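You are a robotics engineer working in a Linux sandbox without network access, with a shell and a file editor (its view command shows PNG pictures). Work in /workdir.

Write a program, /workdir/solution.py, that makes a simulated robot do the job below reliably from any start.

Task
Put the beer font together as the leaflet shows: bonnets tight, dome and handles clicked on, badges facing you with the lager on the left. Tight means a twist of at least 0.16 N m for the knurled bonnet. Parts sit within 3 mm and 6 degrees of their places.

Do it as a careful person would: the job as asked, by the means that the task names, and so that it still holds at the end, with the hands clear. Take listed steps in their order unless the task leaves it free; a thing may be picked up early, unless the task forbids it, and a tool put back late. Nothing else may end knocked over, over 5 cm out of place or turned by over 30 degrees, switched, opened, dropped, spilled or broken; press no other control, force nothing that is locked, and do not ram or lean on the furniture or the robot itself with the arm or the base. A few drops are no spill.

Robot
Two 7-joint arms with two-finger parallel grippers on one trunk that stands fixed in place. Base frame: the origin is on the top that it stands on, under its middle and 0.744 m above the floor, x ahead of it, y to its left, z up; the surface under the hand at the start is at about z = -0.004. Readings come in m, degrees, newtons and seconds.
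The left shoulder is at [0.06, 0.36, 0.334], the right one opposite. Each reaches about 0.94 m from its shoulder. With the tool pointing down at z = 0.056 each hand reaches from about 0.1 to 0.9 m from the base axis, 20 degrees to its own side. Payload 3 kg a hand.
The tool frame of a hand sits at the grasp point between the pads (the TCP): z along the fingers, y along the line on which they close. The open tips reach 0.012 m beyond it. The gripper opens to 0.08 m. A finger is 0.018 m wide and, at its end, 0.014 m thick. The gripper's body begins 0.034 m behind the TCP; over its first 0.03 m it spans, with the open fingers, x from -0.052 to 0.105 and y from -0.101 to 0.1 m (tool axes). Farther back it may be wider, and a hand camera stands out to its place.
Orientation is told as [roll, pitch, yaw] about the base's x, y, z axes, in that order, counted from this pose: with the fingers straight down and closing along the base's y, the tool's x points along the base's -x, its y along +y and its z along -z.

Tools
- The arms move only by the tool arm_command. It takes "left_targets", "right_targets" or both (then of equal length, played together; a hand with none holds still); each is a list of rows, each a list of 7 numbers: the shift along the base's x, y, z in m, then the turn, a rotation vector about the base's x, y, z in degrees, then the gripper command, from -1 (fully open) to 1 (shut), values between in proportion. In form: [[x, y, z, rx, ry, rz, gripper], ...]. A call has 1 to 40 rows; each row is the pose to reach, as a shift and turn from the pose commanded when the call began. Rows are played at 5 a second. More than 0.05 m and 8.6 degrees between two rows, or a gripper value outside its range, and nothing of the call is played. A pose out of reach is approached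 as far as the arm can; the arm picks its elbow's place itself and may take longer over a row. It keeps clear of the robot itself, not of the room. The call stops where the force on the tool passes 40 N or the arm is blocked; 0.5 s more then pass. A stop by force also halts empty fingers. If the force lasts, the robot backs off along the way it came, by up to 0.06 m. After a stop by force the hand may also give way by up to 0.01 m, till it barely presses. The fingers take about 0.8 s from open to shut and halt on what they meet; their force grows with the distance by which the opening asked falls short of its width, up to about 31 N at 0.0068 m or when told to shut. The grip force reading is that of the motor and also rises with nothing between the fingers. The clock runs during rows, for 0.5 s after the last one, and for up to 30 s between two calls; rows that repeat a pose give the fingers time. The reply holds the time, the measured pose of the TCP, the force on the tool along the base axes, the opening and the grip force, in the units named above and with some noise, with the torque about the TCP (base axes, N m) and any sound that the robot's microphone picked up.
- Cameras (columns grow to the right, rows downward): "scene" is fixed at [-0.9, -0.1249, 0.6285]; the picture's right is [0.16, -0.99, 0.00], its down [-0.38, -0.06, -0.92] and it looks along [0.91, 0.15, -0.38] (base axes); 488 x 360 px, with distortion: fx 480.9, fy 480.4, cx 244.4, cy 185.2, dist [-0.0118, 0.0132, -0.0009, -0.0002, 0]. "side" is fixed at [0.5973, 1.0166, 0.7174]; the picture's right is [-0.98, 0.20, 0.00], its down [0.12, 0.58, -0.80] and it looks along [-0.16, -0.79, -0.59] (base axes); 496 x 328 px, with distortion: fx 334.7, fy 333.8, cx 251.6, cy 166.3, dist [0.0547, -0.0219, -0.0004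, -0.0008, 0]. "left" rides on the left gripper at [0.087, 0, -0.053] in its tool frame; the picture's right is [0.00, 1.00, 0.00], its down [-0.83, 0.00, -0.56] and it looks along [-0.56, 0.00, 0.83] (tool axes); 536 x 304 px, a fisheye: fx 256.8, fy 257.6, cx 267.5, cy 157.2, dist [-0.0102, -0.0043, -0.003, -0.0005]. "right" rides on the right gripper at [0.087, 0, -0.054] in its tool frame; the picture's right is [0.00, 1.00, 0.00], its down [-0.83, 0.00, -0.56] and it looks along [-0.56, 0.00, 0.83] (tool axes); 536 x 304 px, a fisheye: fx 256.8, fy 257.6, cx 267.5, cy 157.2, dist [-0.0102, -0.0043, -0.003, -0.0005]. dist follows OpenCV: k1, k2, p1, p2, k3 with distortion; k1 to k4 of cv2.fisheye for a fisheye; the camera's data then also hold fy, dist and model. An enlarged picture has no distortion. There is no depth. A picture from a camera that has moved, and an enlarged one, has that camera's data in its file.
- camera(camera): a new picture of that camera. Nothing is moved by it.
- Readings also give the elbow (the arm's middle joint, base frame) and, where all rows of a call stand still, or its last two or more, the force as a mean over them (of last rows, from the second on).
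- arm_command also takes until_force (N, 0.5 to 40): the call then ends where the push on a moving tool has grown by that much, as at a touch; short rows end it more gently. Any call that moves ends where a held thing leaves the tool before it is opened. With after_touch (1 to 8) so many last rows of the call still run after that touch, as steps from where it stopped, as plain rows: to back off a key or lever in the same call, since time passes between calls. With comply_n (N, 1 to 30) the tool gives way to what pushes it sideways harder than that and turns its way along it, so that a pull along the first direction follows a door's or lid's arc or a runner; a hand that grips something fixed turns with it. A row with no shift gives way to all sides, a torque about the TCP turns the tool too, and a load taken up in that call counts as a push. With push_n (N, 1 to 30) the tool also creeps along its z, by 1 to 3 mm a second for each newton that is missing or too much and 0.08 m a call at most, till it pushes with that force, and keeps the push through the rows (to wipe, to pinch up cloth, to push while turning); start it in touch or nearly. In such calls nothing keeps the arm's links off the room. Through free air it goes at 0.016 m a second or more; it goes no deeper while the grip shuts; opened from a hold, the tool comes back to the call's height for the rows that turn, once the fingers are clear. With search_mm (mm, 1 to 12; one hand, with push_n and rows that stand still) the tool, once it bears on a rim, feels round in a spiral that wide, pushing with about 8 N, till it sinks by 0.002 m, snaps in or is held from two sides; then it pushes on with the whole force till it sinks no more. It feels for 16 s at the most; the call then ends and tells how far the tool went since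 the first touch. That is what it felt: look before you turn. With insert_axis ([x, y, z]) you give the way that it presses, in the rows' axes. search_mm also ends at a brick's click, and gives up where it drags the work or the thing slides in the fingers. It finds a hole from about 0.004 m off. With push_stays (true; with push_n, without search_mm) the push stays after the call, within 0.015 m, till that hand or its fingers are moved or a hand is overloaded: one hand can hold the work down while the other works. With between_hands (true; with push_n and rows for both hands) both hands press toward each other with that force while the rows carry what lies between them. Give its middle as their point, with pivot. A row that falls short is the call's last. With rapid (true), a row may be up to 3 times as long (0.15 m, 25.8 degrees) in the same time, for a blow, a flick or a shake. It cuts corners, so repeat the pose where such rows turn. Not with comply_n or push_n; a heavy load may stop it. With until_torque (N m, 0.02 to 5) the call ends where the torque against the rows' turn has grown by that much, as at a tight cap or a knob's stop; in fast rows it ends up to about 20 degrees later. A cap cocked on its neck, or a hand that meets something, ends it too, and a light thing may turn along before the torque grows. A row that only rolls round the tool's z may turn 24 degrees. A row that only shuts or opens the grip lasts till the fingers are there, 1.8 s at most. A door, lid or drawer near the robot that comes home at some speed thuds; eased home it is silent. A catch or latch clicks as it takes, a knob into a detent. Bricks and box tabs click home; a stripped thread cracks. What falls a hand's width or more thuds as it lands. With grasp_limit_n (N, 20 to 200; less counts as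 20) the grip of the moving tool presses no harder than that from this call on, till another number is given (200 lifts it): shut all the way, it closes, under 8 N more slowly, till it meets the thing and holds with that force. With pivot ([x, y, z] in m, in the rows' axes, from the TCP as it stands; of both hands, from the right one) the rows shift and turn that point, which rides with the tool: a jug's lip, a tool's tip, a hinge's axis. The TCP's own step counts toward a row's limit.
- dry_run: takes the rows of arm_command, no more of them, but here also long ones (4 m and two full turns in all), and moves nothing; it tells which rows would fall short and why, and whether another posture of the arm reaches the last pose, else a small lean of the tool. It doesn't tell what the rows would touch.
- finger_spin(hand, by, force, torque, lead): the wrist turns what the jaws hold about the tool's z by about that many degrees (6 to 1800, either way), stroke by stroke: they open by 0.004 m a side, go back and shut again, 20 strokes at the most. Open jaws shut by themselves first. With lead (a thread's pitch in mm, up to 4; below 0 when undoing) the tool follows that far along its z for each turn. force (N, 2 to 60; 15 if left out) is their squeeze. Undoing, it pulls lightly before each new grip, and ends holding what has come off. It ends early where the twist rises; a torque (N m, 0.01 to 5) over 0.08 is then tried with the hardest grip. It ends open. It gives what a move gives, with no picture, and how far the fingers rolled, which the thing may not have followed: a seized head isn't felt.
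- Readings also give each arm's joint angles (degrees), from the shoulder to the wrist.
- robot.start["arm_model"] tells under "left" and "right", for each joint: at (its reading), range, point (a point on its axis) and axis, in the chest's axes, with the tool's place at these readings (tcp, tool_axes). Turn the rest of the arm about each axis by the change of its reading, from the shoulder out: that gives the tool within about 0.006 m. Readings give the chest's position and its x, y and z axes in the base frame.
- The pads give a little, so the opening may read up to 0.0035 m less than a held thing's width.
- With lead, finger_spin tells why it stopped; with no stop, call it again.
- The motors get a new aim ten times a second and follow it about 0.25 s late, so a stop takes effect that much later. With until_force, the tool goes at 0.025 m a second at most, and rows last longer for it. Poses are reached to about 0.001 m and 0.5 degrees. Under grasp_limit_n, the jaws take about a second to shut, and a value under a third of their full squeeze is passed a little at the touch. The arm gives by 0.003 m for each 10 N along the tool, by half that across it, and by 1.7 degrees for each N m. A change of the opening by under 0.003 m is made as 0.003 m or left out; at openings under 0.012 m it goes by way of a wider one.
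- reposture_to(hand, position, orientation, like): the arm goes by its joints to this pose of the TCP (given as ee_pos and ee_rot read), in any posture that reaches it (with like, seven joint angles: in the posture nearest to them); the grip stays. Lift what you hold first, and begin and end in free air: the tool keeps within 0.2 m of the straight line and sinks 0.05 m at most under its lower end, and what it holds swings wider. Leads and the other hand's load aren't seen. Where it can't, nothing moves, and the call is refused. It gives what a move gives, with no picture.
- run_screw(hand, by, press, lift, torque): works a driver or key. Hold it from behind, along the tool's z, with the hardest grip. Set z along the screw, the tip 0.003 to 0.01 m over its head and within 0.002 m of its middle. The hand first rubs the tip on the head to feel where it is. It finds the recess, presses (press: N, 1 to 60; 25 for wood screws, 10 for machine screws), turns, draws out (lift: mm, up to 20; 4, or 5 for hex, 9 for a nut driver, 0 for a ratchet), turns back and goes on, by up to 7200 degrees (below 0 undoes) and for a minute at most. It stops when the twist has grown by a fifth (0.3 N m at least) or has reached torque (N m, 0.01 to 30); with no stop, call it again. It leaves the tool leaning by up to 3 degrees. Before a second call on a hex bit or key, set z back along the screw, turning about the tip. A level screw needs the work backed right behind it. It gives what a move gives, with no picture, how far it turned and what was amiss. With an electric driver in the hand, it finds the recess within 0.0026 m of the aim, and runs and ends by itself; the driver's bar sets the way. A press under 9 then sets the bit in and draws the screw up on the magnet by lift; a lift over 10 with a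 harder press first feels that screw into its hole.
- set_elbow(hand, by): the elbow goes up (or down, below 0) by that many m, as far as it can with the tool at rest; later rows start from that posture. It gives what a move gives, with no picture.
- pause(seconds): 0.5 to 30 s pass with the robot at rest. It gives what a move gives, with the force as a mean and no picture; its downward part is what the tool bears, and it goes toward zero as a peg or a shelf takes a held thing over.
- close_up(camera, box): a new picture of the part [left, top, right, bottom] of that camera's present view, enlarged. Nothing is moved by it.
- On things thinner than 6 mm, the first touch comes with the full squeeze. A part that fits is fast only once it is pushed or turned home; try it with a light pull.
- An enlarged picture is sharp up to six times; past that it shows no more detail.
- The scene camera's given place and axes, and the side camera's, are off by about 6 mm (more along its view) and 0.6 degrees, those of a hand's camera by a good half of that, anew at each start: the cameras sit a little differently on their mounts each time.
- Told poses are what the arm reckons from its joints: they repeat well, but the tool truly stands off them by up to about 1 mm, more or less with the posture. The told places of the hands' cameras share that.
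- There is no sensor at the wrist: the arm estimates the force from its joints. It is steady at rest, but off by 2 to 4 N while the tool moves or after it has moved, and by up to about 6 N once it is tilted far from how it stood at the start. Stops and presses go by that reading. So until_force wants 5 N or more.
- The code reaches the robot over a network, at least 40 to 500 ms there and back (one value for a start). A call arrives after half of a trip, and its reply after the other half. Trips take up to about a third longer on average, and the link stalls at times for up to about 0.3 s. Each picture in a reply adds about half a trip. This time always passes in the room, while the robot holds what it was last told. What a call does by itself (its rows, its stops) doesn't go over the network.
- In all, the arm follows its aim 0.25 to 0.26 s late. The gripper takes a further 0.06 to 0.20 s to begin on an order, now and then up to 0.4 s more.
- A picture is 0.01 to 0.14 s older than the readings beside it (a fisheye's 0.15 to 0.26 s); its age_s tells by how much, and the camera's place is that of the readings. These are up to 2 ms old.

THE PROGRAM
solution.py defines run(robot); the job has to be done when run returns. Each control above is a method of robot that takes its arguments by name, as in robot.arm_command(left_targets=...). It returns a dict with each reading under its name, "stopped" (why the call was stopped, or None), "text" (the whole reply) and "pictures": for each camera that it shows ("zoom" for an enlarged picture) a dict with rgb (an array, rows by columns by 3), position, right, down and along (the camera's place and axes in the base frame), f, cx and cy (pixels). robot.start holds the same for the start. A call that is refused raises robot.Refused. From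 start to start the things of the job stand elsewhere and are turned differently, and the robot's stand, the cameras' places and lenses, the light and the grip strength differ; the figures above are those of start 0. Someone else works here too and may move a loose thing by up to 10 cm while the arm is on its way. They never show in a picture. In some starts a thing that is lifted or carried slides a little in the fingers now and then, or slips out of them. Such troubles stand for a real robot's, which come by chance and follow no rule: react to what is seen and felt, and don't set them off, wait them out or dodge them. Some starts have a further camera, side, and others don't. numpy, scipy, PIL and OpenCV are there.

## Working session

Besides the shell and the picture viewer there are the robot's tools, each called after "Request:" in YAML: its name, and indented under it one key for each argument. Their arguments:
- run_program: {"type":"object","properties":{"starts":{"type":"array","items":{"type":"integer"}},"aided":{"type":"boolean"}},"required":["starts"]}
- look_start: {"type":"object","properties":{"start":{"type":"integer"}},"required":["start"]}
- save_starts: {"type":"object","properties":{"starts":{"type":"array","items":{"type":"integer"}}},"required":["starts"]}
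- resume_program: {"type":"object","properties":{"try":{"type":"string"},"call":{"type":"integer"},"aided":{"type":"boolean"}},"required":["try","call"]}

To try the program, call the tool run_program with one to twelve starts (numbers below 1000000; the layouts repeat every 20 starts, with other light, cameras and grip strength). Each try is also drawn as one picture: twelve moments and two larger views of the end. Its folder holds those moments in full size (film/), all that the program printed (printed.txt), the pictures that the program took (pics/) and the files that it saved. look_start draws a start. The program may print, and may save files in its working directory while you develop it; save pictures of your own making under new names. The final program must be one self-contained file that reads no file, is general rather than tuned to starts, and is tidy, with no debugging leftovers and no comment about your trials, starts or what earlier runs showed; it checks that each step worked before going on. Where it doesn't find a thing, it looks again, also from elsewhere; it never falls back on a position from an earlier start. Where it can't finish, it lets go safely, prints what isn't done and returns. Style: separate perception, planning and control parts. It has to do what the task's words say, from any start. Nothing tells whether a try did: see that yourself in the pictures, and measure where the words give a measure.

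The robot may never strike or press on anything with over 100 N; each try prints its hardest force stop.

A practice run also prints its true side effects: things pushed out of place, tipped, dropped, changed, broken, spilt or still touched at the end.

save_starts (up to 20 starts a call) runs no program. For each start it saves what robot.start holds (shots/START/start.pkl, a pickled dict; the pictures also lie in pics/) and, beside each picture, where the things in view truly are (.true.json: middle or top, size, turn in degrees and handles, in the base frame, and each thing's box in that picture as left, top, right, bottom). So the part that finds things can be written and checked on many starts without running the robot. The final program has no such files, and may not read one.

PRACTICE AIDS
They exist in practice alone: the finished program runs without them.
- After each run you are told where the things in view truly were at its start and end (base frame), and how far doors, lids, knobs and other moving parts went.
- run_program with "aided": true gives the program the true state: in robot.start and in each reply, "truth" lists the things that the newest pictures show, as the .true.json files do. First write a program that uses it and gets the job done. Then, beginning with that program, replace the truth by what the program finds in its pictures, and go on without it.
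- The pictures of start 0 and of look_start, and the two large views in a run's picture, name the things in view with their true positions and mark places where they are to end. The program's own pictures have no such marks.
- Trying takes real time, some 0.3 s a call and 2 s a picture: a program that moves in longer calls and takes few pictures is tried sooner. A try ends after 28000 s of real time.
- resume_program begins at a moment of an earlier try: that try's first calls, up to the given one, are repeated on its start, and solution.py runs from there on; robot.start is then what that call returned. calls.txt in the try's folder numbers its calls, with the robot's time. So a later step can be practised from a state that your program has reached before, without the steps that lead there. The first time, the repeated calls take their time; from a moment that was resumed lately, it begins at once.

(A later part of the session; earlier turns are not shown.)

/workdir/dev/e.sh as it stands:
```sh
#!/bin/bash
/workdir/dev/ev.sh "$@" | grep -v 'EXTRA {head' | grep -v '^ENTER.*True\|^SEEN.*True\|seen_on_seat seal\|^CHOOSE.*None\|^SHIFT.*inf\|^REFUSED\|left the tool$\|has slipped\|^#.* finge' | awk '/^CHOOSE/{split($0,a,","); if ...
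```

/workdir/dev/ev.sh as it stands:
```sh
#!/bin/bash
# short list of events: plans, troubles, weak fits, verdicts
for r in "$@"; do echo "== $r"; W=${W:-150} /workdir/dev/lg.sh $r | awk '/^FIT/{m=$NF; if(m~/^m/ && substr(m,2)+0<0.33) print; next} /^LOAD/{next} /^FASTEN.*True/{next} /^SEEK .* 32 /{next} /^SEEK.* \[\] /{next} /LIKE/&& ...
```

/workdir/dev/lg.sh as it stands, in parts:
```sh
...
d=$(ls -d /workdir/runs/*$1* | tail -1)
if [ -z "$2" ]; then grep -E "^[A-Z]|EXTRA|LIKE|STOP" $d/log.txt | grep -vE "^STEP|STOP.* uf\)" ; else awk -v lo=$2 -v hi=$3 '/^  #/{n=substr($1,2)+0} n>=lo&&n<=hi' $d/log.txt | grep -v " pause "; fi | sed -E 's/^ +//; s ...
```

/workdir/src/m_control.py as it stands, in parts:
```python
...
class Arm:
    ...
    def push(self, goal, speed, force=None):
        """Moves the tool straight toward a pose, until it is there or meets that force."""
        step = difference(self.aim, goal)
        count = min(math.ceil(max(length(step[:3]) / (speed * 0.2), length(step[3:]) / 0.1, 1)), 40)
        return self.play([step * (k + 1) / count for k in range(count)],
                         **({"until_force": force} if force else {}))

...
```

Request:
run_program:
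  starts: [60,64,65,66,68,69]
  aided: true

```text
start 60: the program ran to its end; ended at 1315 s after 656 calls; force stops 0; side effects: none; picture: runs/037_start60/film.png
truly, at the start (base frame, m): steel drip tray middle [0.437, 0.467, 0.008], turned 157.0 degrees; black drip grid middle [-0.059, 0.15, 0.006], turned -170.0 degrees; red seat seal middle [0.198, 0.075, 0.0], turned 0.0 degrees; white piston middle [0.336, -0.084, 0.021], turned -158.0 degrees; yellow lager badge middle [0.135, -0.001, 0.035], turned -139.0 degrees; red seat seal middle [0.379, 0.264, 0.0], turned 91.0 degrees; white piston middle [0.122, -0.078, 0.031], turned 108.0 degrees; green cider badge middle [0.059, -0.066, 0.035], turned -139.0 degrees; knurled bonnet middle [0.473, 0.035, 0.003], turned -125.0 degrees; black tap handle middle [0.212, -0.089, 0.013], turned 16.0 degrees; knurled bonnet middle [0.547, 0.022, 0.003], turned -35.0 degrees; black tap handle middle [0.149, -0.197, 0.008], turned 105.0 degrees; copper dome cap middle [0.602, 0.298, 0.01], turned 168.0 degrees; pillar candle middle [0.637, -0.354, 0.172], turned 41.0 degrees; pillar candle middle [0.539, -0.439, 0.164], turned 41.0 degrees
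truly, at the end (base frame, m): steel drip tray middle [0.27, 0.181, 0.014], turned -139.0 degrees; black drip grid middle [0.27, 0.181, 0.029], turned 41.0 degrees; red seat seal middle [0.241, 0.117, 0.188], turned -38.0 degrees; white piston middle [0.336, 0.198, 0.217], turned 119.0 degrees; yellow lager badge middle [0.386, 0.142, 0.238], turned -139.0 degrees; red seat seal middle [0.336, 0.199, 0.188], turned -11.0 degrees; white piston middle [0.241, 0.117, 0.217], turned 149.0 degrees; green cider badge middle [0.291, 0.06, 0.238], turned -139.0 degrees; knurled bonnet middle [0.336, 0.198, 0.207], turned -61.0 degrees; black tap handle middle [0.336, 0.198, 0.261], turned 47.0 degrees; knurled bonnet middle [0.241, 0.117, 0.207], turned -110.0 degrees; black tap handle middle [0.241, 0.117, 0.261], turned -18.0 degrees; copper dome cap middle [0.338, 0.101, 0.239], turned -132.0 degrees; lighter button middle [0.25, -1.057, 0.151], slid to -0.0 (shut 0.0, open 0.003); gas lighter middle [0.271, -1.039, 0.132], turned 41.0 degrees
truly, parts that move: lighter button slides from 0 (shut) to 3 (open) mm: -0 at the start, -0 to -0 on the way, -0 at the end
drip tray: done
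drip grid: the left arm finds no way
drip grid: done
left seal: done
left piston: done
left bonnet: done
right seal: done
right piston: done
right bonnet: done
dome: done
lager badge: done
cider badge: done
left handle: done
right handle: done
The font is put together.

start 64: the program ran to its end; ended at 1034 s after 596 calls; force stops 0; side effects: none; picture: runs/037_start64/film.png
truly, at the start (base frame, m): steel drip tray middle [0.144, 0.19, 0.001], turned 92.0 degrees; black drip grid middle [0.157, -0.225, -0.001], turned 0.0 degrees; red seat seal middle [0.137, 0.005, -0.006], turned 86.0 degrees; white piston middle [0.513, -0.027, 0.014], turned -157.0 degrees; yellow lager badge middle [0.303, -0.187, 0.027], turned -96.0 degrees; red seat seal middle [0.341, 0.299, -0.006], turned 44.0 degrees; white piston middle [0.445, -0.032, 0.014], turned -147.0 degrees; green cider badge middle [0.294, -0.28, 0.027], turned -96.0 degrees; knurled bonnet middle [0.534, 0.025, -0.003], turned 91.0 degrees; black tap handle middle [0.256, 0.018, 0.007], turned -3.0 degrees; knurled bonnet middle [0.402, 0.328, -0.003], turned -90.0 degrees; black tap handle middle [0.432, -0.183, 0.001], turned -20.0 degrees; copper dome cap middle [0.388, 0.214, 0.003], turned -32.0 degrees; font leaflet middle [0.627, 0.302, 0.123], turned -99.0 degrees
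truly, at the end (base frame, m): steel drip tray middle [0.276, 0.039, 0.007], turned -95.0 degrees; black drip grid middle [0.276, 0.039, 0.021], turned 84.0 degrees; red seat seal middle [0.299, -0.02, 0.169], turned 126.0 degrees; white piston middle [0.31, 0.095, 0.196], turned 80.0 degrees; yellow lager badge middle [0.38, 0.087, 0.215], turned -96.0 degrees; red seat seal middle [0.31, 0.095, 0.169], turned 37.0 degrees; white piston middle [0.299, -0.021, 0.196], turned 137.0 degrees; green cider badge middle [0.368, -0.027, 0.215], turned -96.0 degrees; knurled bonnet middle [0.298, -0.021, 0.187], turned -46.0 degrees; black tap handle middle [0.31, 0.095, 0.237], turned 100.0 degrees; knurled bonnet middle [0.31, 0.095, 0.187], turned -133.0 degrees; black tap handle middle [0.299, -0.021, 0.237], turned -150.0 degrees; copper dome cap middle [0.374, 0.03, 0.216], turned 53.0 degrees
drip tray: done
drip grid: done
left seal: done
left piston: done
left bonnet: done
right seal: done
right piston: done
right bonnet: done
dome: done
lager badge: done
cider badge: done
left handle: done
right handle: done
The font is put together.

start 65: the program ran to its end; ended at 1080 s after 571 calls; force stops 0; side effects: none; picture: runs/037_start65/film.png
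truly, at the start (base frame, m): steel drip tray middle [0.244, 0.148, 0.005], turned -85.0 degrees; black drip grid middle [0.229, -0.409, 0.003], turned 143.0 degrees; red seat seal middle [0.391, 0.085, -0.002], turned -41.0 degrees; white piston middle [0.33, -0.285, 0.001], turned 100.0 degrees; yellow lager badge middle [0.394, -0.336, 0.033], turned -84.0 degrees; red seat seal middle [0.194, -0.057, -0.002], turned -9.0 degrees; white piston middle [0.277, -0.282, 0.001], turned -26.0 degrees; green cider badge middle [0.405, -0.436, 0.033], turned -84.0 degrees; knurled bonnet middle [0.553, -0.028, 0.001], turned -158.0 degrees; black tap handle middle [0.549, -0.291, 0.005], turned -16.0 degrees; knurled bonnet middle [0.383, 0.176, 0.001], turned 132.0 degrees; black tap handle middle [0.566, -0.374, 0.005], turned 26.0 degrees; copper dome cap middle [0.37, 0.272, 0.007], turned 86.0 degrees; font leaflet middle [0.585, 0.237, 0.124], turned -89.0 degrees
truly, at the end (base frame, m): steel drip tray middle [0.321, -0.124, 0.011], turned 96.0 degrees; black drip grid middle [0.321, -0.124, 0.027], turned -84.0 degrees; red seat seal middle [0.357, -0.182, 0.185], turned -147.0 degrees; white piston middle [0.343, -0.058, 0.214], turned -140.0 degrees; yellow lager badge middle [0.418, -0.049, 0.234], turned -84.0 degrees; red seat seal middle [0.342, -0.058, 0.185], turned -35.0 degrees; white piston middle [0.357, -0.182, 0.214], turned 161.0 degrees; green cider badge middle [0.432, -0.172, 0.234], turned -84.0 degrees; knurled bonnet middle [0.357, -0.181, 0.204], turned -179.0 degrees; black tap handle middle [0.357, -0.182, 0.257], turned -82.0 degrees; knurled bonnet middle [0.343, -0.058, 0.204], turned -24.0 degrees; black tap handle middle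 [0.343, -0.058, 0.257], turned 104.0 degrees; copper dome cap middle [0.424, -0.111, 0.235], turned 103.0 degrees
drip tray: done
drip grid: done
left seal: done
left piston: done
left bonnet: done
right seal: done
right piston: done
right bonnet: done
dome: done
lager badge: done
cider badge: done
left handle: done
right handle: done
The font is put together.

start 66: the program ran to its end; ended at 1482 s after 728 calls; force stops 0; side effects: none; picture: runs/037_start66/film.png
truly, at the start (base frame, m): steel drip tray middle [0.405, 0.386, 0.009], turned 101.0 degrees; black drip grid middle [-0.071, 0.127, 0.007], turned -151.0 degrees; red seat seal middle [0.196, 0.314, 0.001], turned -131.0 degrees; white piston middle [0.165, 0.119, 0.029], turned -141.0 degrees; yellow lager badge middle [0.133, -0.005, 0.038], turned -142.0 degrees; red seat seal middle [0.61, 0.204, 0.001], turned 152.0 degrees; white piston middle [0.159, 0.061, 0.023], turned 151.0 degrees; green cider badge middle [0.05, -0.07, 0.038], turned -142.0 degrees; knurled bonnet middle [0.501, 0.009, 0.004], turned -70.0 degrees; black tap handle middle [0.272, -0.112, 0.008], turned 179.0 degrees; knurled bonnet middle [0.486, 0.239, 0.004], turned -68.0 degrees; black tap handle middle [0.182, -0.198, 0.008], turned 119.0 degrees; copper dome cap middle [0.632, 0.294, 0.011], turned 83.0 degrees; font leaflet middle [0.767, 0.142, 0.123], turned -143.0 degrees
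truly, at the end (base frame, m): steel drip tray middle [0.272, 0.168, 0.015], turned 38.0 degrees; black drip grid middle [0.273, 0.168, 0.031], turned 38.0 degrees; red seat seal middle [0.24, 0.104, 0.198], turned 52.0 degrees; white piston middle [0.344, 0.185, 0.23], turned 120.0 degrees; yellow lager badge middle [0.392, 0.122, 0.251], turned -142.0 degrees; red seat seal middle [0.344, 0.184, 0.198], turned 139.0 degrees; white piston middle [0.24, 0.104, 0.23], turned -36.0 degrees; green cider badge middle [0.289, 0.041, 0.251], turned -142.0 degrees; knurled bonnet middle [0.344, 0.185, 0.219], turned 172.0 degrees; black tap handle middle [0.344, 0.185, 0.275], turned 154.0 degrees; knurled bonnet middle [0.24, 0.103, 0.219], turned 69.0 degrees; black tap handle middle [0.24, 0.104, 0.275], turned -81.0 degrees; copper dome cap middle [0.341, 0.082, 0.252], turned 22.0 degrees; lighter button middle [0.199, -1.068, 0.151], slid to -0.0 (shut 0.0, open 0.003); gas lighter middle [0.221, -1.052, 0.132], turned 38.0 degrees
truly, parts that move: lighter button slides from 0 (shut) to 3 (open) mm: -0 at the start, -0 to -0 on the way, -0 at the end
drip tray: done
drip grid: the right arm finds no way
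drip grid: the left arm finds no way
drip grid: the left arm finds no way
drip grid: the right arm finds no way
drip grid: the left arm finds no way
drip grid: the left arm finds no way
drip grid: done
left seal: done
left piston: done
left bonnet: done
right seal: done
right piston: done
right bonnet: the bonnet is not where it was
right bonnet: done
dome: done
lager badge: done
cider badge: done
left handle: done
right handle: done
The font is put together.

start 68: the program ran to its end; ended at 1124 s after 571 calls; force stops 1, the hardest at 44 N; side effects: none; picture: runs/037_start68/film.png
truly, at the start (base frame, m): steel drip tray middle [0.143, 0.115, 0.009], turned -13.0 degrees; black drip grid middle [0.214, -0.406, 0.007], turned -164.0 degrees; red seat seal middle [0.244, -0.087, 0.002], turned -150.0 degrees; white piston middle [0.527, -0.195, 0.021], turned 54.0 degrees; yellow lager badge middle [0.395, -0.289, 0.034], turned -84.0 degrees; red seat seal middle [0.116, -0.065, 0.002], turned -79.0 degrees; white piston middle [0.584, -0.353, 0.021], turned 52.0 degrees; green cider badge middle [0.405, -0.382, 0.034], turned -84.0 degrees; knurled bonnet middle [0.282, 0.113, 0.005], turned 166.0 degrees; black tap handle middle [0.507, -0.145, 0.008], turned 105.0 degrees; knurled bonnet middle [0.426, 0.201, 0.005], turned -112.0 degrees; black tap handle middle [0.54, -0.246, 0.008], turned 22.0 degrees; copper dome cap middle [0.316, 0.273, 0.011], turned 99.0 degrees; font leaflet middle [0.591, 0.333, 0.125], turned -84.0 degrees
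truly, at the end (base frame, m): steel drip tray middle [0.322, -0.073, 0.014], turned 96.0 degrees; black drip grid middle [0.323, -0.072, 0.028], turned 96.0 degrees; red seat seal middle [0.344, -0.011, 0.176], turned 1.0 degrees; white piston middle [0.356, -0.127, 0.203], turned 142.0 degrees; yellow lager badge middle [0.414, -0.005, 0.222], turned -84.0 degrees; red seat seal middle [0.357, -0.127, 0.176], turned 52.0 degrees; white piston middle [0.344, -0.012, 0.203], turned -9.0 degrees; green cider badge middle [0.426, -0.119, 0.222], turned -84.0 degrees; knurled bonnet middle [0.344, -0.011, 0.194], turned -155.0 degrees; black tap handle middle [0.356, -0.127, 0.243], turned -57.0 degrees; knurled bonnet middle [0.357, -0.127, 0.194], turned -1.0 degrees; black tap handle middle [0.344, -0.012, 0.243], turned 164.0 degrees; copper dome cap middle [0.42, -0.062, 0.223], turned 85.0 degrees
drip tray: done
drip grid: done
left seal: done
left piston: done
left bonnet: done
right seal: the seal is not where it was
right seal: done
right piston: done
right bonnet: done
dome: done
lager badge: done
cider badge: done
left handle: done
right handle: done
The font is put together.

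start 69: the program ran to its end; ended at 1011 s after 559 calls; force stops 0; side effects: none; picture: runs/037_start69/film.png
truly, at the start (base frame, m): steel drip tray middle [0.086, 0.193, 0.006], turned -3.0 degrees; black drip grid middle [0.111, -0.199, 0.004], turned 139.0 degrees; red seat seal middle [0.148, -0.035, -0.001], turned 24.0 degrees; white piston middle [0.517, -0.125, 0.018], turned 33.0 degrees; yellow lager badge middle [0.356, -0.247, 0.031], turned -86.0 degrees; red seat seal middle [0.179, 0.02, -0.001], turned 49.0 degrees; white piston middle [0.329, -0.527, 0.018], turned -123.0 degrees; green cider badge middle [0.363, -0.341, 0.031], turned -86.0 degrees; knurled bonnet middle [0.521, 0.076, 0.002], turned 95.0 degrees; black tap handle middle [0.494, -0.197, 0.006], turned -81.0 degrees; knurled bonnet middle [0.397, 0.176, 0.002], turned -92.0 degrees; black tap handle middle [0.423, -0.261, 0.038], turned -86.0 degrees; copper dome cap middle [0.295, 0.166, 0.008], turned -128.0 degrees
truly, at the end (base frame, m): steel drip tray middle [0.292, -0.029, 0.012], turned -86.0 degrees; black drip grid middle [0.291, -0.028, 0.026], turned -86.0 degrees; white piston middle [0.315, 0.032, 0.201], turned 62.0 degrees; yellow lager badge middle [0.385, 0.037, 0.22], turned -86.0 degrees; white piston middle [0.323, -0.084, 0.201], turned -51.0 degrees; green cider badge middle [0.394, -0.08, 0.22], turned -86.0 degrees; knurled bonnet middle [0.324, -0.084, 0.192], turned -81.0 degrees; black tap handle middle [0.323, -0.084, 0.242], turned -153.0 degrees; knurled bonnet middle [0.315, 0.032, 0.192], turned -158.0 degrees; black tap handle middle [0.315, 0.032, 0.242], turned 29.0 degrees; copper dome cap middle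 [0.39, -0.021, 0.221], turned -94.0 degrees
drip tray: done
drip grid: done
left seal: done
left piston: done
left bonnet: done
right seal: done
right piston: done
right bonnet: done
dome: done
lager badge: done
cider badge: done
left handle: done
right handle: done
The font is put together.
```

```bash
cd /workdir; for r in 60 64 65 66 68 69; do dev/e.sh 037_start$r | cut -c1-150; done
```

```text
== 037_start60
SHIFT grid 14.38 (left,(1.6),[0.46,0.42,-0.])
 left arm finds no way
SHIFT grid 14.44 (left,(1.6),[0.34,0.42,-0.])
SHIFT grid 12.41 (left,(0.72),[0.46,0.42,-0.])
SHIFT seal 9.79 (right,1.875,[0.4,-0.03,-0.])
CHOOSE @337 right seal (right,tilt,-10,1.88,5.49,0.023)
#398 l 3x[0,0,0] push_n=10 search_mm=4 insert_axis=[0,0,-1] [241.7,117.3,252] F [-0.9,0.8,10.4] w 10.7 39.0  EXTRA {the left tool went since 
FASTEN right bonnet False
SEEN right bonnet (False,[-0.52,0.27,4.45],T[-0.4 -1.7 0.1])
MEND bonnet right 0.0 1.31
SEEN right bonnet (False,[-0.47,0.15,4.21],T[-0.6 -1.2 -0.1])
READ True
#604 l 3x[0,0,0] push_n=10 search_mm=4 insert_axis=[0,0,-1] [338.7,203.5,268.8] F [-2.8,0.4,3] w 22.9 39.4  STOP row 3 (left hand): it sank an
SHIFT handle 8.33 (left,(2.3),[0.31,-0.22,0.01])
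CHOOSE @614 right handle (left,tilt,90,2.75,2.3,0.038)
== 037_start64
SHIFT handle 12.27 (left,(7.31),[0.1,-0.07,0.])
FIT2 check_load handle g-0.06>0.05 m0.05
FIT3 check_load handle g-0.02>0.07 m0.06
FIT13 seen_on_seat grid g0.00>0.32 m0.32
SEEN right piston (False,[-0.7,-0.66,2.74],T[0.3 0.5 -2.9])
MEND piston left 0.0 0.14
FASTEN right bonnet False
FIT45 seen_on_seat bonnet g0.18>0.32 m0.32
SEEN right bonnet (False,[0.73,-0.26,5.12],T[-1.2 0.1 0.6])
MEND bonnet left 0.0 0.95
SEEN right bonnet (False,[-0.03,-0.2,5.08],T[-1.2 -0. 0.1])
READ True
#512 l 3x[0,0,0] push_n=10 search_mm=4 insert_axis=[0,0,-1] [368.4,-28.1,233.3] F [1.2,0.8,0.7] w 7.6 36.1  STOP row 3 (left hand): it sank and 
READ True
#582 l 3x[0,0,0] push_n=10 search_mm=4 insert_axis=[0,0,-1] [293.5,-31.4,244.6] F [9,-1.8,8.9] w 21.3 35.9  EXTRA {the left tool went since t
== 037_start65
#97 l 3x[0,0,0] push_n=10 search_mm=4 insert_axis=[0,0,-1] [275.4,-126.6,18.7] F [2.4,1.8,5.6] w 2.7 43.5  EXTRA {the left tool went since the 
#144 l 3x[0,0,0] push_n=10 search_mm=4 insert_axis=[0,0,-1] [316.6,-123,35.7] F [-2.2,0.6,1.8] w 15.0 44.4  STOP row 3 (left hand): it sank an
FIT10 seen_on_seat grid g-0.04>0.23 m0.23
CHOOSE @185 left piston (left,tilt,90,2.75,2.22,0.026)
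SHIFT piston 10.30 (left,(2.9),[0.15,-0.17,0.])
#323 l 3x[0,0,0] push_n=10 search_mm=4 insert_axis=[0,0,-1] [346.2,-180.9,225.3] F [-1.1,1,3] w 10.7 43.8  STOP row 3 (left hand): it sank a
FASTEN right bonnet False
SEEN right bonnet (False,[0.34,0.62,3.89],T[-0.3 0.6 1.])
MEND bonnet left 0.0 1.13
SEEN right bonnet (False,[-0.25,0.35,4.59],T[-0.5 -0. 0.5])
#457 r 3x[0,0,0] push_n=10 search_mm=4 insert_axis=[0,0,-1] [417.7,-47.1,253.6] F [-0.2,1.6,0] w 8.1 43.9  STOP row 3 (right hand): it sank an
READ True
== 037_start66
SHIFT grid 12.06 (right,(1.12),[0.43,-0.09,-0.])
 right arm finds no way
SHIFT grid 12.91 (left,(1.12),[0.46,0.36,-0.])
 left arm finds no way
SHIFT grid 13.78 (left,(1.44),[0.46,0.36,-0.])
CHOOSE @110 drip grid (left,tilt,-18,1.44,3.24,0.031)
 left arm finds no way
SHIFT grid 13.55 (right,(0.72),[0.4,-0.12,-0.])
 right arm finds no way
SHIFT grid 13.93 (left,(0.72),[0.46,0.36,-0.])
CHOOSE @111 drip grid (left,tilt,18,0.72,4.23,0.031)
 left arm finds no way
SHIFT grid 14.05 (left,(0.72),[0.46,0.36,-0.])
CHOOSE @146 drip grid (left,tilt,18,0.72,4.15,0.031)
 left arm finds no way
SHIFT grid 14.13 (left,(0.72),[0.46,0.36,-0.])
CHOOSE @173 drip grid (left,tilt,18,0.72,4.08,0.031)
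SHIFT grid 9.41 (left,(0.0),[0.49,0.33,-0.])
#247 l 3x[0,0,0] push_n=10 search_mm=4 insert_axis=[0,0,-1] [271.7,168.7,44.4] F [-1.7,1.6,-2] w 16.0 28.7  STOP row 3 (left hand): it sank an
SHIFT seal 10.09 (right,3.75,[0.46,0.,-0.])
CHOOSE @372 right seal (right,tilt,-20,3.75,3.56,0.03)
FIT47 inspect bonnet g0.14>0.29 m-0.00
 bonnet is not where it was
SEEK bonnet 8 [(0.46,[489,155,5],1.0)]
CHOOSE @461 right bonnet (left,tilt,30,3.75,0.76,0.05)
FASTEN right bonnet False
SEEN right bonnet (False,[0.8,-0.35,3.71],T[-1.1 -0.2 1.8])
MEND bonnet right 0.0 1.90
SEEN right bonnet (False,[0.12,0.,4.32],T[-0.7 0. 0.8])
READ True
SHIFT handle 7.14 (left,(2.15),[0.27,-0.15,0.01])
== 037_start68
FIT10 seen_on_seat grid g0.16>0.23 m0.23
#217 r 3x[0,0,0] push_n=10 search_mm=4 insert_axis=[0,0,-1] [344.3,-11.8,229.1] F [0.3,0.6,8.1] w 10.2 36.2  EXTRA {the right tool went since t
#218 r 8x[0,0,-18.8] uf=29 [344.6,-11.5,219] F [-1.2,-1.6,6.2] w 10.9 36.5  STOP row 8 (right hand): the force on the tool passed its limit at 4
FIT26 inspect seal g0.34>0.42 m-0.00
 seal is not where it was
SEEK seal 8 [(0.79,[66,-109,3],1.0)]
#455 r 3x[0,0,0] push_n=10 search_mm=4 insert_axis=[0,0,-1] [412.2,-1.3,242.6] F [2.5,2.1,8.2] w 7.4 36.1  EXTRA {the right tool went since the
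READ True
== 037_start69
FIT10 seen_on_seat grid g0.22>0.27 m0.27
#215 r 3x[0,0,0] push_n=10 search_mm=4 insert_axis=[0,0,-1] [315.5,29.8,232.2] F [-0.4,2,0.4] w 10.4 31.9  STOP row 3 (right hand): it sank an
SEEN right seal (False,[-2.19,-0.45,4.99],T[2.4 1.2 -1.6] tilt 18/13)
MEND seal right 0.0 1.05
#328 r 3x[0,0,0] push_n=10 search_mm=4 insert_axis=[0,0,-1] [324.7,-82.7,231] F [0.8,-0.2,1.1] w 10.4 32.2  STOP row 3 (right hand): it sank a
READ True
```

Request:
run_program:
  starts: [70,71,72,73,74,75]
  aided: true

```text
start 70: the program ran to its end; ended at 1265 s after 645 calls; force stops 1, the hardest at 40 N; side effects: none; picture: runs/038_start70/film.png
truly, at the start (base frame, m): steel drip tray middle [0.099, 0.172, 0.01], turned -13.0 degrees; black drip grid middle [0.218, -0.286, 0.008], turned -90.0 degrees; red seat seal middle [0.321, 0.148, 0.003], turned -73.0 degrees; white piston middle [0.577, -0.146, 0.024], turned 44.0 degrees; yellow lager badge middle [0.371, -0.199, 0.039], turned -87.0 degrees; red seat seal middle [0.235, 0.016, 0.003], turned -92.0 degrees; white piston middle [0.345, -0.036, 0.012], turned -5.0 degrees; green cider badge middle [0.377, -0.304, 0.039], turned -87.0 degrees; knurled bonnet middle [0.479, 0.156, 0.006], turned 179.0 degrees; black tap handle middle [0.382, -0.089, 0.016], turned 133.0 degrees; knurled bonnet middle [0.404, 0.264, 0.006], turned -17.0 degrees; black tap handle middle [0.46, -0.111, 0.01], turned -104.0 degrees; copper dome cap middle [0.237, 0.375, 0.013], turned 12.0 degrees; font leaflet middle [0.609, 0.307, 0.125], turned -86.0 degrees; pillar candle middle [0.966, -0.148, 0.164], turned 93.0 degrees; pillar candle middle [0.959, -0.019, 0.173], turned 93.0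 degrees
truly, at the end (base frame, m): steel drip tray middle [0.308, 0.014, 0.017], turned 93.0 degrees; black drip grid middle [0.308, 0.015, 0.033], turned 93.0 degrees; red seat seal middle [0.344, -0.048, 0.199], turned 32.0 degrees; white piston middle [0.337, 0.082, 0.23], turned -32.0 degrees; yellow lager badge middle [0.416, 0.088, 0.251], turned -87.0 degrees; red seat seal middle [0.337, 0.082, 0.199], turned -74.0 degrees; white piston middle [0.344, -0.049, 0.23], turned 17.0 degrees; green cider badge middle [0.423, -0.045, 0.251], turned -87.0 degrees; knurled bonnet middle [0.344, -0.048, 0.219], turned -132.0 degrees; black tap handle middle [0.344, -0.049, 0.275], turned -149.0 degrees; knurled bonnet middle [0.337, 0.082, 0.219], turned -46.0 degrees; black tap handle middle [0.337, 0.082, 0.276], turned -121.0 degrees; copper dome cap middle [0.42, 0.022, 0.252], turned 75.0 degrees
drip tray: done
drip grid: done
left seal: done
left piston: done
left bonnet: done
right seal: done
right piston: done
right bonnet: done
dome: the dome is not where it was
dome: done
lager badge: done
cider badge: done
left handle: done
right handle: done
The font is put together.

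start 71: the program ran to its end; ended at 1518 s after 815 calls; force stops 1, the hardest at 41 N; side effects: none; picture: runs/038_start71/film.png
truly, at the start (base frame, m): steel drip tray middle [0.322, 0.383, 0.006], turned 15.0 degrees; black drip grid middle [0.122, 0.023, 0.004], turned -89.0 degrees; red seat seal middle [0.238, 0.218, -0.002], turned -157.0 degrees; white piston middle [0.237, -0.044, 0.018], turned -176.0 degrees; yellow lager badge middle [0.345, -0.121, 0.032], turned -96.0 degrees; red seat seal middle [0.553, 0.021, -0.002], turned 151.0 degrees; white piston middle [0.228, -0.218, 0.018], turned 27.0 degrees; green cider badge middle [0.336, -0.218, 0.032], turned -96.0 degrees; knurled bonnet middle [0.463, 0.284, 0.001], turned 175.0 degrees; black tap handle middle [0.483, -0.161, 0.005], turned 54.0 degrees; knurled bonnet middle [0.461, 0.42, 0.001], turned 83.0 degrees; black tap handle middle [0.453, -0.206, 0.005], turned 146.0 degrees; copper dome cap middle [0.371, 0.535, 0.008], turned 153.0 degrees; font leaflet middle [0.623, 0.357, 0.12], turned -98.0 degrees
truly, at the end (base frame, m): steel drip tray middle [0.319, 0.105, 0.012], turned -96.0 degrees; black drip grid middle [0.319, 0.105, 0.026], turned 84.0 degrees; red seat seal middle [0.353, 0.161, 0.181], turned -179.0 degrees; white piston middle [0.353, 0.161, 0.21], turned -90.0 degrees; yellow lager badge middle [0.426, 0.155, 0.23], turned -96.0 degrees; red seat seal middle [0.341, 0.04, 0.181], turned 43.0 degrees; white piston middle [0.341, 0.04, 0.21], turned -142.0 degrees; green cider badge middle [0.414, 0.033, 0.23], turned -95.0 degrees; knurled bonnet middle [0.341, 0.041, 0.2], turned 51.0 degrees; black tap handle middle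 [0.353, 0.161, 0.252], turned -152.0 degrees; knurled bonnet middle [0.353, 0.162, 0.2], turned 111.0 degrees; black tap handle middle [0.341, 0.04, 0.252], turned -154.0 degrees; copper dome cap middle [0.42, 0.094, 0.231], turned -3.0 degrees
drip tray: stopped in row 4 (right hand): the held thing left the tool; the commanded pose is now the measured one
drip tray: done
drip grid: done
left seal: done
left piston: done
left bonnet: done
right seal: done
right piston: the piston is not where it was
right piston: done
right bonnet: done
dome: done
lager badge: done
cider badge: done
left handle: done
right handle: done
The font is put together.

start 72: the program ran to its end; ended at 1307 s after 697 calls; force stops 1, the hardest at 56 N; side effects: none; picture: runs/038_start72/film.png
truly, at the start (base frame, m): steel drip tray middle [0.215, 0.345, 0.005], turned 111.0 degrees; black drip grid middle [0.136, -0.182, 0.003], turned -75.0 degrees; red seat seal middle [0.35, 0.235, -0.003], turned 35.0 degrees; white piston middle [0.24, -0.322, 0.019], turned -102.0 degrees; yellow lager badge middle [0.302, -0.206, 0.035], turned -94.0 degrees; red seat seal middle [0.324, 0.19, -0.003], turned 62.0 degrees; white piston middle [0.579, -0.129, 0.019], turned 27.0 degrees; green cider badge middle [0.295, -0.314, 0.035], turned -94.0 degrees; knurled bonnet middle [0.403, 0.2, 0.0], turned 125.0 degrees; black tap handle middle [0.492, -0.109, 0.005], turned -165.0 degrees; knurled bonnet middle [0.413, 0.283, 0.0], turned 27.0 degrees; black tap handle middle [0.461, -0.269, 0.005], turned -106.0 degrees; copper dome cap middle [0.139, 0.053, 0.007], turned -138.0 degrees; font leaflet middle [0.583, 0.352, 0.115], turned -89.0 degrees; pillar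 candle middle [0.891, -0.358, 0.147], turned 86.0 degrees; pillar candle middle [0.899, -0.228, 0.158], turned 86.0 degrees
truly, at the end (base frame, m): steel drip tray middle [0.266, 0.013, 0.012], turned -94.0 degrees; black drip grid middle [0.266, 0.013, 0.028], turned 86.0 degrees; red seat seal middle [0.301, 0.078, 0.199], turned 90.0 degrees; white piston middle [0.292, -0.057, 0.231], turned 158.0 degrees; yellow lager badge middle [0.383, 0.072, 0.252], turned -94.0 degrees; red seat seal middle [0.293, -0.057, 0.199], turned 148.0 degrees; white piston middle [0.301, 0.077, 0.231], turned -11.0 degrees; green cider badge middle [0.374, -0.062, 0.252], turned -94.0 degrees; knurled bonnet middle [0.293, -0.057, 0.22], turned -90.0 degrees; black tap handle middle [0.292, -0.057, 0.277], turned 39.0 degrees; knurled bonnet middle [0.301, 0.077, 0.22], turned -174.0 degrees; black tap handle middle [0.301, 0.077, 0.277], turned 153.0 degrees; copper dome cap middle [0.378, 0.005, 0.253], turned -130.0 degrees
drip tray: done
drip grid: the grid is not where it was
drip grid: done
left seal: done
left piston: done
left bonnet: done
right seal: done
right piston: done
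right bonnet: done
dome: done
lager badge: done
cider badge: done
left handle: done
right handle: stopped in row 4 (right hand): the held thing left the tool; the commanded pose is now the measured one
right handle: stopped in row 4 (left hand): the held thing left the tool; the commanded pose is now the measured one
right handle: done
The font is put together.

start 73: the program ran to its end; ended at 1505 s after 731 calls; force stops 2, the hardest at 71 N; side effects: none; picture: runs/038_start73/film.png
truly, at the start (base frame, m): steel drip tray middle [0.218, 0.549, 0.002], turned 53.0 degrees; black drip grid middle [0.161, -0.026, 0.0], turned 116.0 degrees; red seat seal middle [0.153, 0.163, -0.005], turned 39.0 degrees; white piston middle [0.263, -0.112, 0.015], turned 108.0 degrees; yellow lager badge middle [0.349, -0.046, 0.029], turned -84.0 degrees; red seat seal middle [0.224, 0.339, -0.005], turned -134.0 degrees; white piston middle [0.519, -0.157, 0.015], turned -158.0 degrees; green cider badge middle [0.36, -0.144, 0.029], turned -84.0 degrees; knurled bonnet middle [0.462, 0.22, -0.002], turned 35.0 degrees; black tap handle middle [0.42, 0.061, 0.002], turned 99.0 degrees; knurled bonnet middle [0.289, 0.364, -0.002], turned 151.0 degrees; black tap handle middle [0.515, -0.072, 0.002], turned -162.0 degrees; copper dome cap middle [0.379, 0.46, 0.004], turned -65.0 degrees; font leaflet middle [0.551, 0.513, 0.116], turned -84.0 degrees
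truly, at the end (base frame, m): steel drip tray middle [0.274, 0.168, 0.008], turned -84.0 degrees; black drip grid middle [0.274, 0.168, 0.023], turned -84.0 degrees; red seat seal middle [0.297, 0.231, 0.178], turned -127.0 degrees; white piston middle [0.31, 0.11, 0.207], turned 34.0 degrees; yellow lager badge middle [0.371, 0.24, 0.227], turned -84.0 degrees; red seat seal middle [0.311, 0.11, 0.178], turned -165.0 degrees; white piston middle [0.297, 0.231, 0.207], turned -80.0 degrees; green cider badge middle [0.384, 0.118, 0.227], turned -83.0 degrees; knurled bonnet middle [0.311, 0.11, 0.197], turned 109.0 degrees; black tap handle middle [0.31, 0.11, 0.25], turned 32.0 degrees; knurled bonnet middle [0.297, 0.232, 0.197], turned -120.0 degrees; black tap handle middle [0.297, 0.231, 0.25], turned -37.0 degrees; copper dome cap middle [0.378, 0.179, 0.228], turned -176.0 degrees
drip tray: done
drip grid: done
left seal: done
left piston: done
left bonnet: the bonnet is not where it was
left bonnet: stopped in row 4 (left hand): the held thing left the tool; the commanded pose is now the measured one
left bonnet: done
right seal: done
right piston: done
right bonnet: done
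dome: stopped in row 4 (left hand): the held thing left the tool; the commanded pose is now the measured one
dome: stopped in row 4 (left hand): the held thing left the tool; the commanded pose is now the measured one
dome: done
lager badge: done
cider badge: done
left handle: done
right handle: done
The font is put together.

start 74: the program ran to its end; ended at 1491 s after 715 calls; force stops 2, the hardest at 44 N; side effects: none; picture: runs/038_start74/film.png
truly, at the start (base frame, m): steel drip tray middle [0.248, 0.365, 0.01], turned 5.0 degrees; black drip grid middle [0.128, 0.063, 0.008], turned 93.0 degrees; red seat seal middle [0.37, 0.242, 0.003], turned 19.0 degrees; white piston middle [0.451, -0.195, 0.022], turned -136.0 degrees; yellow lager badge middle [0.273, -0.126, 0.036], turned -95.0 degrees; red seat seal middle [0.451, 0.414, 0.003], turned 131.0 degrees; white piston middle [0.104, -0.165, 0.022], turned -93.0 degrees; green cider badge middle [0.265, -0.222, 0.036], turned -95.0 degrees; knurled bonnet middle [0.501, 0.148, 0.006], turned 161.0 degrees; black tap handle middle [0.395, -0.099, 0.01], turned 13.0 degrees; knurled bonnet middle [0.374, 0.332, 0.006], turned 97.0 degrees; black tap handle middle [0.381, -0.174, 0.015], turned 51.0 degrees; copper dome cap middle [0.172, 0.266, 0.012], turned 89.0 degrees; pillar candle middle [0.867, -0.156, 0.162], turned 85.0 degrees; pillar candle middle [0.878, -0.026, 0.172], turned 85.0 degrees; pillar candle middle [0.855, -0.285, 0.155], turned 85.0 degrees
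truly, at the end (base frame, m): steel drip tray middle [0.243, 0.099, 0.016], turned -95.0 degrees; black drip grid middle [0.243, 0.099, 0.03], turned -95.0 degrees; red seat seal middle [0.267, 0.038, 0.181], turned -104.0 degrees; white piston middle [0.277, 0.156, 0.21], turned -77.0 degrees; yellow lager badge middle [0.349, 0.149, 0.229], turned -95.0 degrees; red seat seal middle [0.277, 0.156, 0.181], turned 117.0 degrees; white piston middle [0.267, 0.038, 0.209], turned -53.0 degrees; green cider badge middle [0.338, 0.032, 0.229], turned -95.0 degrees; knurled bonnet middle [0.267, 0.038, 0.2], turned 91.0 degrees; black tap handle middle [0.267, 0.038, 0.251], turned -133.0 degrees; knurled bonnet middle [0.277, 0.156, 0.2], turned -69.0 degrees; black tap handle middle [0.278, 0.156, 0.251], turned -111.0 degrees; copper dome cap middle [0.344, 0.091, 0.23], turned 157.0 degrees
drip tray: stopped in row 4 (right hand): the held thing left the tool; the commanded pose is now the measured one
drip tray: the tray lies otherwise than it seemed
drip tray: the fingers meet something
drip tray: the tray lies otherwise than it seemed
drip tray: done
drip grid: done
left seal: done
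left piston: done
left bonnet: done
right seal: done
right piston: done
right bonnet: done
dome: done
lager badge: done
cider badge: done
left handle: done
right handle: done
The font is put together.

start 75: the program ran to its end; ended at 1154 s after 643 calls; force stops 1, the hardest at 60 N; side effects: none; picture: runs/038_start75/film.png
truly, at the start (base frame, m): steel drip tray middle [0.159, 0.022, 0.004], turned -116.0 degrees; black drip grid middle [0.203, -0.218, 0.002], turned 83.0 degrees; red seat seal middle [0.144, -0.11, -0.003], turned -164.0 degrees; white piston middle [0.373, -0.153, 0.016], turned 80.0 degrees; yellow lager badge middle [0.375, -0.246, 0.03], turned -86.0 degrees; red seat seal middle [0.113, 0.163, -0.003], turned -171.0 degrees; white piston middle [0.595, -0.221, 0.016], turned -1.0 degrees; green cider badge middle [0.381, -0.34, 0.03], turned -86.0 degrees; knurled bonnet middle [0.582, 0.069, 0.0], turned 1.0 degrees; black tap handle middle [0.531, -0.13, 0.004], turned -39.0 degrees; knurled bonnet middle [0.323, 0.27, 0.0], turned 59.0 degrees; black tap handle middle [0.545, -0.272, 0.004], turned -23.0 degrees; copper dome cap middle [0.229, 0.263, 0.006], turned 5.0 degrees; font leaflet middle [0.599, 0.317, 0.117], turned -89.0 degrees
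truly, at the end (base frame, m): steel drip tray middle [0.312, -0.027, 0.01], turned 94.0 degrees; black drip grid middle [0.311, -0.027, 0.024], turned -86.0 degrees; white piston middle [0.344, -0.082, 0.2], turned 144.0 degrees; yellow lager badge middle [0.407, 0.038, 0.218], turned -86.0 degrees; white piston middle [0.337, 0.033, 0.2], turned 58.0 degrees; green cider badge middle [0.414, -0.079, 0.218], turned -86.0 degrees; knurled bonnet middle [0.344, -0.083, 0.19], turned -121.0 degrees; black tap handle middle [0.344, -0.082, 0.24], turned -178.0 degrees; knurled bonnet middle [0.337, 0.033, 0.19], turned -39.0 degrees; black tap handle middle [0.337, 0.033, 0.24], turned 103.0 degrees; copper dome cap middle [0.411, -0.02, 0.219], turned 39.0 degrees
drip tray: stopped in row 4 (left hand): the held thing left the tool; the commanded pose is now the measured one
drip tray: the fingers meet something
drip tray: the fingers meet something
drip tray: the fingers meet something
drip tray: done
drip grid: done
left seal: done
left piston: done
left bonnet: done
right seal: done
right piston: done
right bonnet: done
dome: done
lager badge: done
cider badge: done
left handle: done
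right handle: done
The font is put together.
```

```bash
cd /workdir; for r in 037_start68 038_start70 038_start71 038_start72 038_start73 038_start74 038_start75; do echo == $r; grep -n 'passed its limit' runs/$r/log.txt | cut -d: -f1 | while read n; do head -$n runs/$r/log.txt | grep STEP | tail -1; sed -n "$((n-2)),${n}p" runs/$r/log.txt | sed -E 's/^ +//; s/ +/ /g; s/, /,/g; s/t[0-9]+\/[0-9]+ //; s/arm_c //; s/until_force/uf/; s/M \[[^]]*\] R \[[^]]*\]//; s/the force on the tool passed its limit//; s/\(the readings.*//; s/insert_axis=[^ ]*//' | cut -c1-170; done; done
```

```text
== 037_start68
STEP @190 left piston
#216 r 16x[0.0,0.0,-38.4] uf=29 [344.4,-9.7,236.7] F [0.1,-0.5,0.7] w 10.2 36.1  STOP row 12 (right uf) 
#217 r 3x[0.0,0.0,0.0] push_n=10 search_mm=4  [344.3,-11.8,229.1] F [0.3,0.6,8.1] w 10.2 36.2  EXTRA {'the right tool went since the first touch': [0.0002,-0.0016,-0.0065
#218 r 8x[0.0,0.0,-18.8] uf=29 [344.6,-11.5,219.0] F [-1.2,-1.6,6.2] w 10.9 36.5  STOP row 8 (right hand):  at 44 N 
== 038_start70
STEP @133 drip grid
#169 l 2x[-0.9,1.5,-16.4] uf=12 [305.3,14.6,52.8] F [0.0,0.1,-0.1] w 15.8 44.7  
#170 l 11x[0.0,0.0,-24.4] uf=7 [305.3,14.9,47.6] F [2.3,0.7,-0.3] w 15.8 44.7  STOP row 5 (left uf) 
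#171 l 3x[0.0,0.0,0.0] push_n=10 search_mm=4  [302.8,12.6,41.0] F [1.8,1.8,-0.5] w 15.8 45.0  STOP row 3 (left hand):  at 40 N 
== 038_start71
STEP @457 right piston
ENTER right piston True [ 0.44 -1.57 -3.49] true-belief [0.5 0.3 1.4] tilt 1/0
#546 l 3x[0.0,0.0,8.6] [341.5,40.3,227.9] F [-0.5,0.7,2.6] w 11.0 28.2  
#547 l 18x[0.0,0.0,-28.0] uf=29 [341.9,40.6,215.0] F [-0.8,1.1,5.4] w 11.5 27.9  STOP row 15 (left hand):  at 41 N 
== 038_start72
STEP @140 drip grid
#204 l 2x[0.8,0.1,-15.1] uf=12 [264.3,13.2,48.4] F [-1.0,0.2,0.1] w 16.5 36.2  
#205 l 11x[0.0,0.0,-24.6] uf=7 [264.0,13.1,40.6] F [-0.5,0.1,-1.4] w 16.5 35.8  STOP row 6 (left uf) 
#206 l 3x[0.0,0.0,0.0] push_n=10 search_mm=4  [265.8,14.6,35.0] F [-0.9,0.4,0.3] w 16.5 36.0  STOP row 3 (left hand):  at 56 N 
== 038_start73
STEP @187 left piston
ENTER left piston True [ 0.79 0.51 -3.29] true-belief [ 0.1 -0.7 0.8] tilt 1/0
#213 r 3x[0.0,0.0,8.8] [296.6,232.9,226.1] F [0.8,-1.2,2.5] w 10.7 34.5  
#214 r 18x[0.0,0.0,-28.0] uf=29 [296.2,233.2,224.4] F [-1.6,1.1,0.2] w 11.5 35.1  STOP row 9 (right hand):  at 71 N 
STEP @370 right piston
ENTER right piston True [ 0.54 -1.54 -2.44] true-belief [0. 1.3 0.4] tilt 3/1
#393 l 3x[0.0,0.0,9.6] [311.5,107.2,226.4] F [0.3,-3.2,0.5] w 11.1 34.9  
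#394 l 18x[0.0,0.0,-28.0] uf=29 [311.6,106.7,225.9] F [-1.0,-1.4,2.5] w 11.5 34.5  STOP row 6 (left hand):  at 40 N 
== 038_start74
STEP @325 left piston
ENTER left piston True [ 1.52 1.8 -3.59] true-belief [-0.7 0. 1.8] tilt 1/1
#351 r 3x[0.0,0.0,8.5] [276.7,156.3,226.2] F [-0.4,1.0,-1.6] w 10.6 38.6  
#352 r 18x[0.0,0.0,-28.0] uf=29 [277.2,156.6,226.3] F [-4.0,0.3,4.9] w 11.0 38.3  STOP row 8 (right hand):  at 40 N 
STEP @439 right piston
#462 l 17x[0.0,0.0,-39.0] uf=29 [267.9,34.9,240.0] F [-0.3,-1.8,1.3] w 10.4 38.3  STOP row 13 (left uf) 
#463 l 3x[0.0,0.0,0.0] push_n=10 search_mm=4  [266.6,35.9,237.4] F [4.4,-6.3,7.8] w 10.4 38.5  EXTRA {'the left tool went since the first touch': [-0.0013,0.0005,-0.0023]
#464 l 9x[0.0,0.0,-20.4] uf=29 [266.4,36.6,225.0] F [2.4,-2.2,7.7] w 11.2 37.9  STOP row 9 (left hand):  at 44 N 
== 038_start75
STEP @373 right piston
ENTER right piston True [ 1.72 -0.1 -0.82] true-belief [-0.7 -0.7 0.4] tilt 1/0
#399 r 1x[0.0,0.0,0.0] [345.3,-82.6,220.1] F [4.1,-1.2,2.0] w 10.3 32.1  
#400 r 18x[0.0,0.0,-28.0] uf=29 [346.0,-82.4,215.4] F [0.6,-1.7,3.6] w 11.0 32.0  STOP row 12 (right hand):  at 60 N 
```

```bash
cd /workdir; for r in runs/029* runs/030* runs/034* runs/035* runs/037* runs/038*; do awk -v r=$(basename $r) '/^STEP/{s=$3" "$4} /passed its limit/{match($0,/limit at [0-9]+/); print r, s, $3, ($0~/search/?"search":""), substr($0,RSTART+9,RLENGTH-9)}' $r/log.txt; done | awk '{$1=""; printf "%s;", $0}'; echo; for r in runs/037* runs/038*; do echo "$(basename $r) $(grep -E '^(SEEN .* seal|ENTER .* piston|SEEN .* piston)' $r/log.txt | sed -E 's/np.(True|False)_/\1/; s/array//; s/true-belief//; s/ +/ /g' | python3 -c "
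import sys,re
for l in sys.stdin:
    v=[[float(x) for x in re.findall(r'-?[0-9.]+',g)] for g in re.findall(r'\[([^\]]*)\]',l)]
    w=l.split();t=re.findall(r'tilt (\d+)',l)
    print(('| ' if w[2]=='seal' else '')+w[0][0]+w[2][0], (f'{v[0][2]:.1f}' if v else '-')+(f'>{v[0][2]+v[1][2]:.1f}' if len(v)>1 else ''),'t'+t[0] if t else '',end=' ')
")"; done; grep -h -o "'heard': '[^']*'" runs/038*/log.txt | sort | uniq -c
```

```text
 right piston arm_c 42; drip tray repos 45; drip tray (right 45; drip tray repos 48; drip tray (right 48; drip tray repos 52; drip tray (right 52; drip tray repos 46; drip tray (right 46; left piston arm_c 40; right piston arm_c 40; drip grid arm_c 40; left piston arm_c 40; left piston arm_c 44; drip grid arm_c search 40; right piston arm_c 41; drip grid arm_c search 56; left piston arm_c 71; right piston arm_c 40; left piston arm_c 40; right piston arm_c 44; right piston arm_c 60;
037_start60 | Ss -0.0>-22.4 t0 Ep -2.7>-1.9 t0 Sp 0.0>0.1 t0 | Ss 1.6>2.4 t2 Ep -6.7>-2.7 t0 Sp 0.0>-0.7 t0 
037_start64 | Ss 0.2>3.0 t1 Ep -3.5>-1.4 t0 Sp 0.7>0.9 t0 | Ss -0.0>-20.7 t0 Ep -3.5>-2.5 t0 Sp 2.7>-0.2 t0 Sp -0.3>-0.8 t0 
037_start65 | Ss 0.0>-22.3 t0 Ep -3.8>-1.7 t0 Sp -0.4>0.3 t0 | Ss 1.4>1.9 t1 Ep -1.2>0.5 t4 Sp 0.7>0.4 t2 
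037_start66 | Ss -0.0>-23.8 t0 Ep -4.3>-1.8 t0 Sp 0.3>0.9 t0 | Ss -0.0>-24.0 t0 Ep -3.8>-1.9 t0 Sp -0.1>-0.2 t0 
037_start68 | Ss 2.6>1.8 t1 Ep -3.6>-0.8 t0 Sp -0.4>0.5 t0 | Ss 1.8>2.6 t2 Ep -4.1>-1.4 t2 Sp 0.4>0.9 t0 
037_start69 | Ss 1.6>2.7 t2 Ep -4.3>-1.9 t1 Sp -0.8>0.3 t0 | Ss 5.0>3.4 t18 | Ss 1.9>3.2 t18 Ep -3.8>-2.2 t1 Sp 0.5>0.0 t0 
038_start70 | Ss 0.0>-23.1 t0 Ep -1.8>0.5 t0 Sp -0.2>0.4 t0 | Ss 0.0>-23.5 t0 Ep -0.1>0.9 t1 Sp 1.0>1.9 t0 
038_start71 | Ss 0.0>-21.7 t0 Ep -3.0>-1.2 t1 Sp -0.4>0.8 t0 | Ss 0.0>-21.7 t0 Ep -3.5>-2.1 t1 Sp -0.6>0.1 t0 
038_start72 | Ss 0.8>2.0 t1 Ep -0.6>1.9 t3 Sp -1.3>1.0 t1 | Ss 0.8>2.4 t1 Ep -4.3>-1.3 t5 Sp -0.1>0.3 t4 
038_start73 | Ss -0.0>-1.1 t27 Ep -3.3>-2.5 t1 Sp -0.4>-0.4 t0 | Ss 2.6>1.9 t1 Ep -2.4>-2.0 t3 Sp 1.8>1.0 t2 Sp -0.4>0.8 t2 
038_start74 | Ss 5.2>1.6 t22 | Ss 1.4>0.7 t22 Ep -3.6>-1.8 t1 Sp 0.6>0.4 t1 | Ss 4.1>0.9 t21 | Ss 3.0>0.8 t21 Ep -4.1>-1.9 t2 Sp 0.7>0.3 t2 
038_start75 | Ss 2.8>2.2 t2 Ep -3.5>-0.9 t1 Sp 0.1>0.2 t2 | Ss 2.2>3.0 t9 Ep -0.8>-0.4 t1 Sp -0.3>-0.4 t0 
     18 'heard': 'snap'
```

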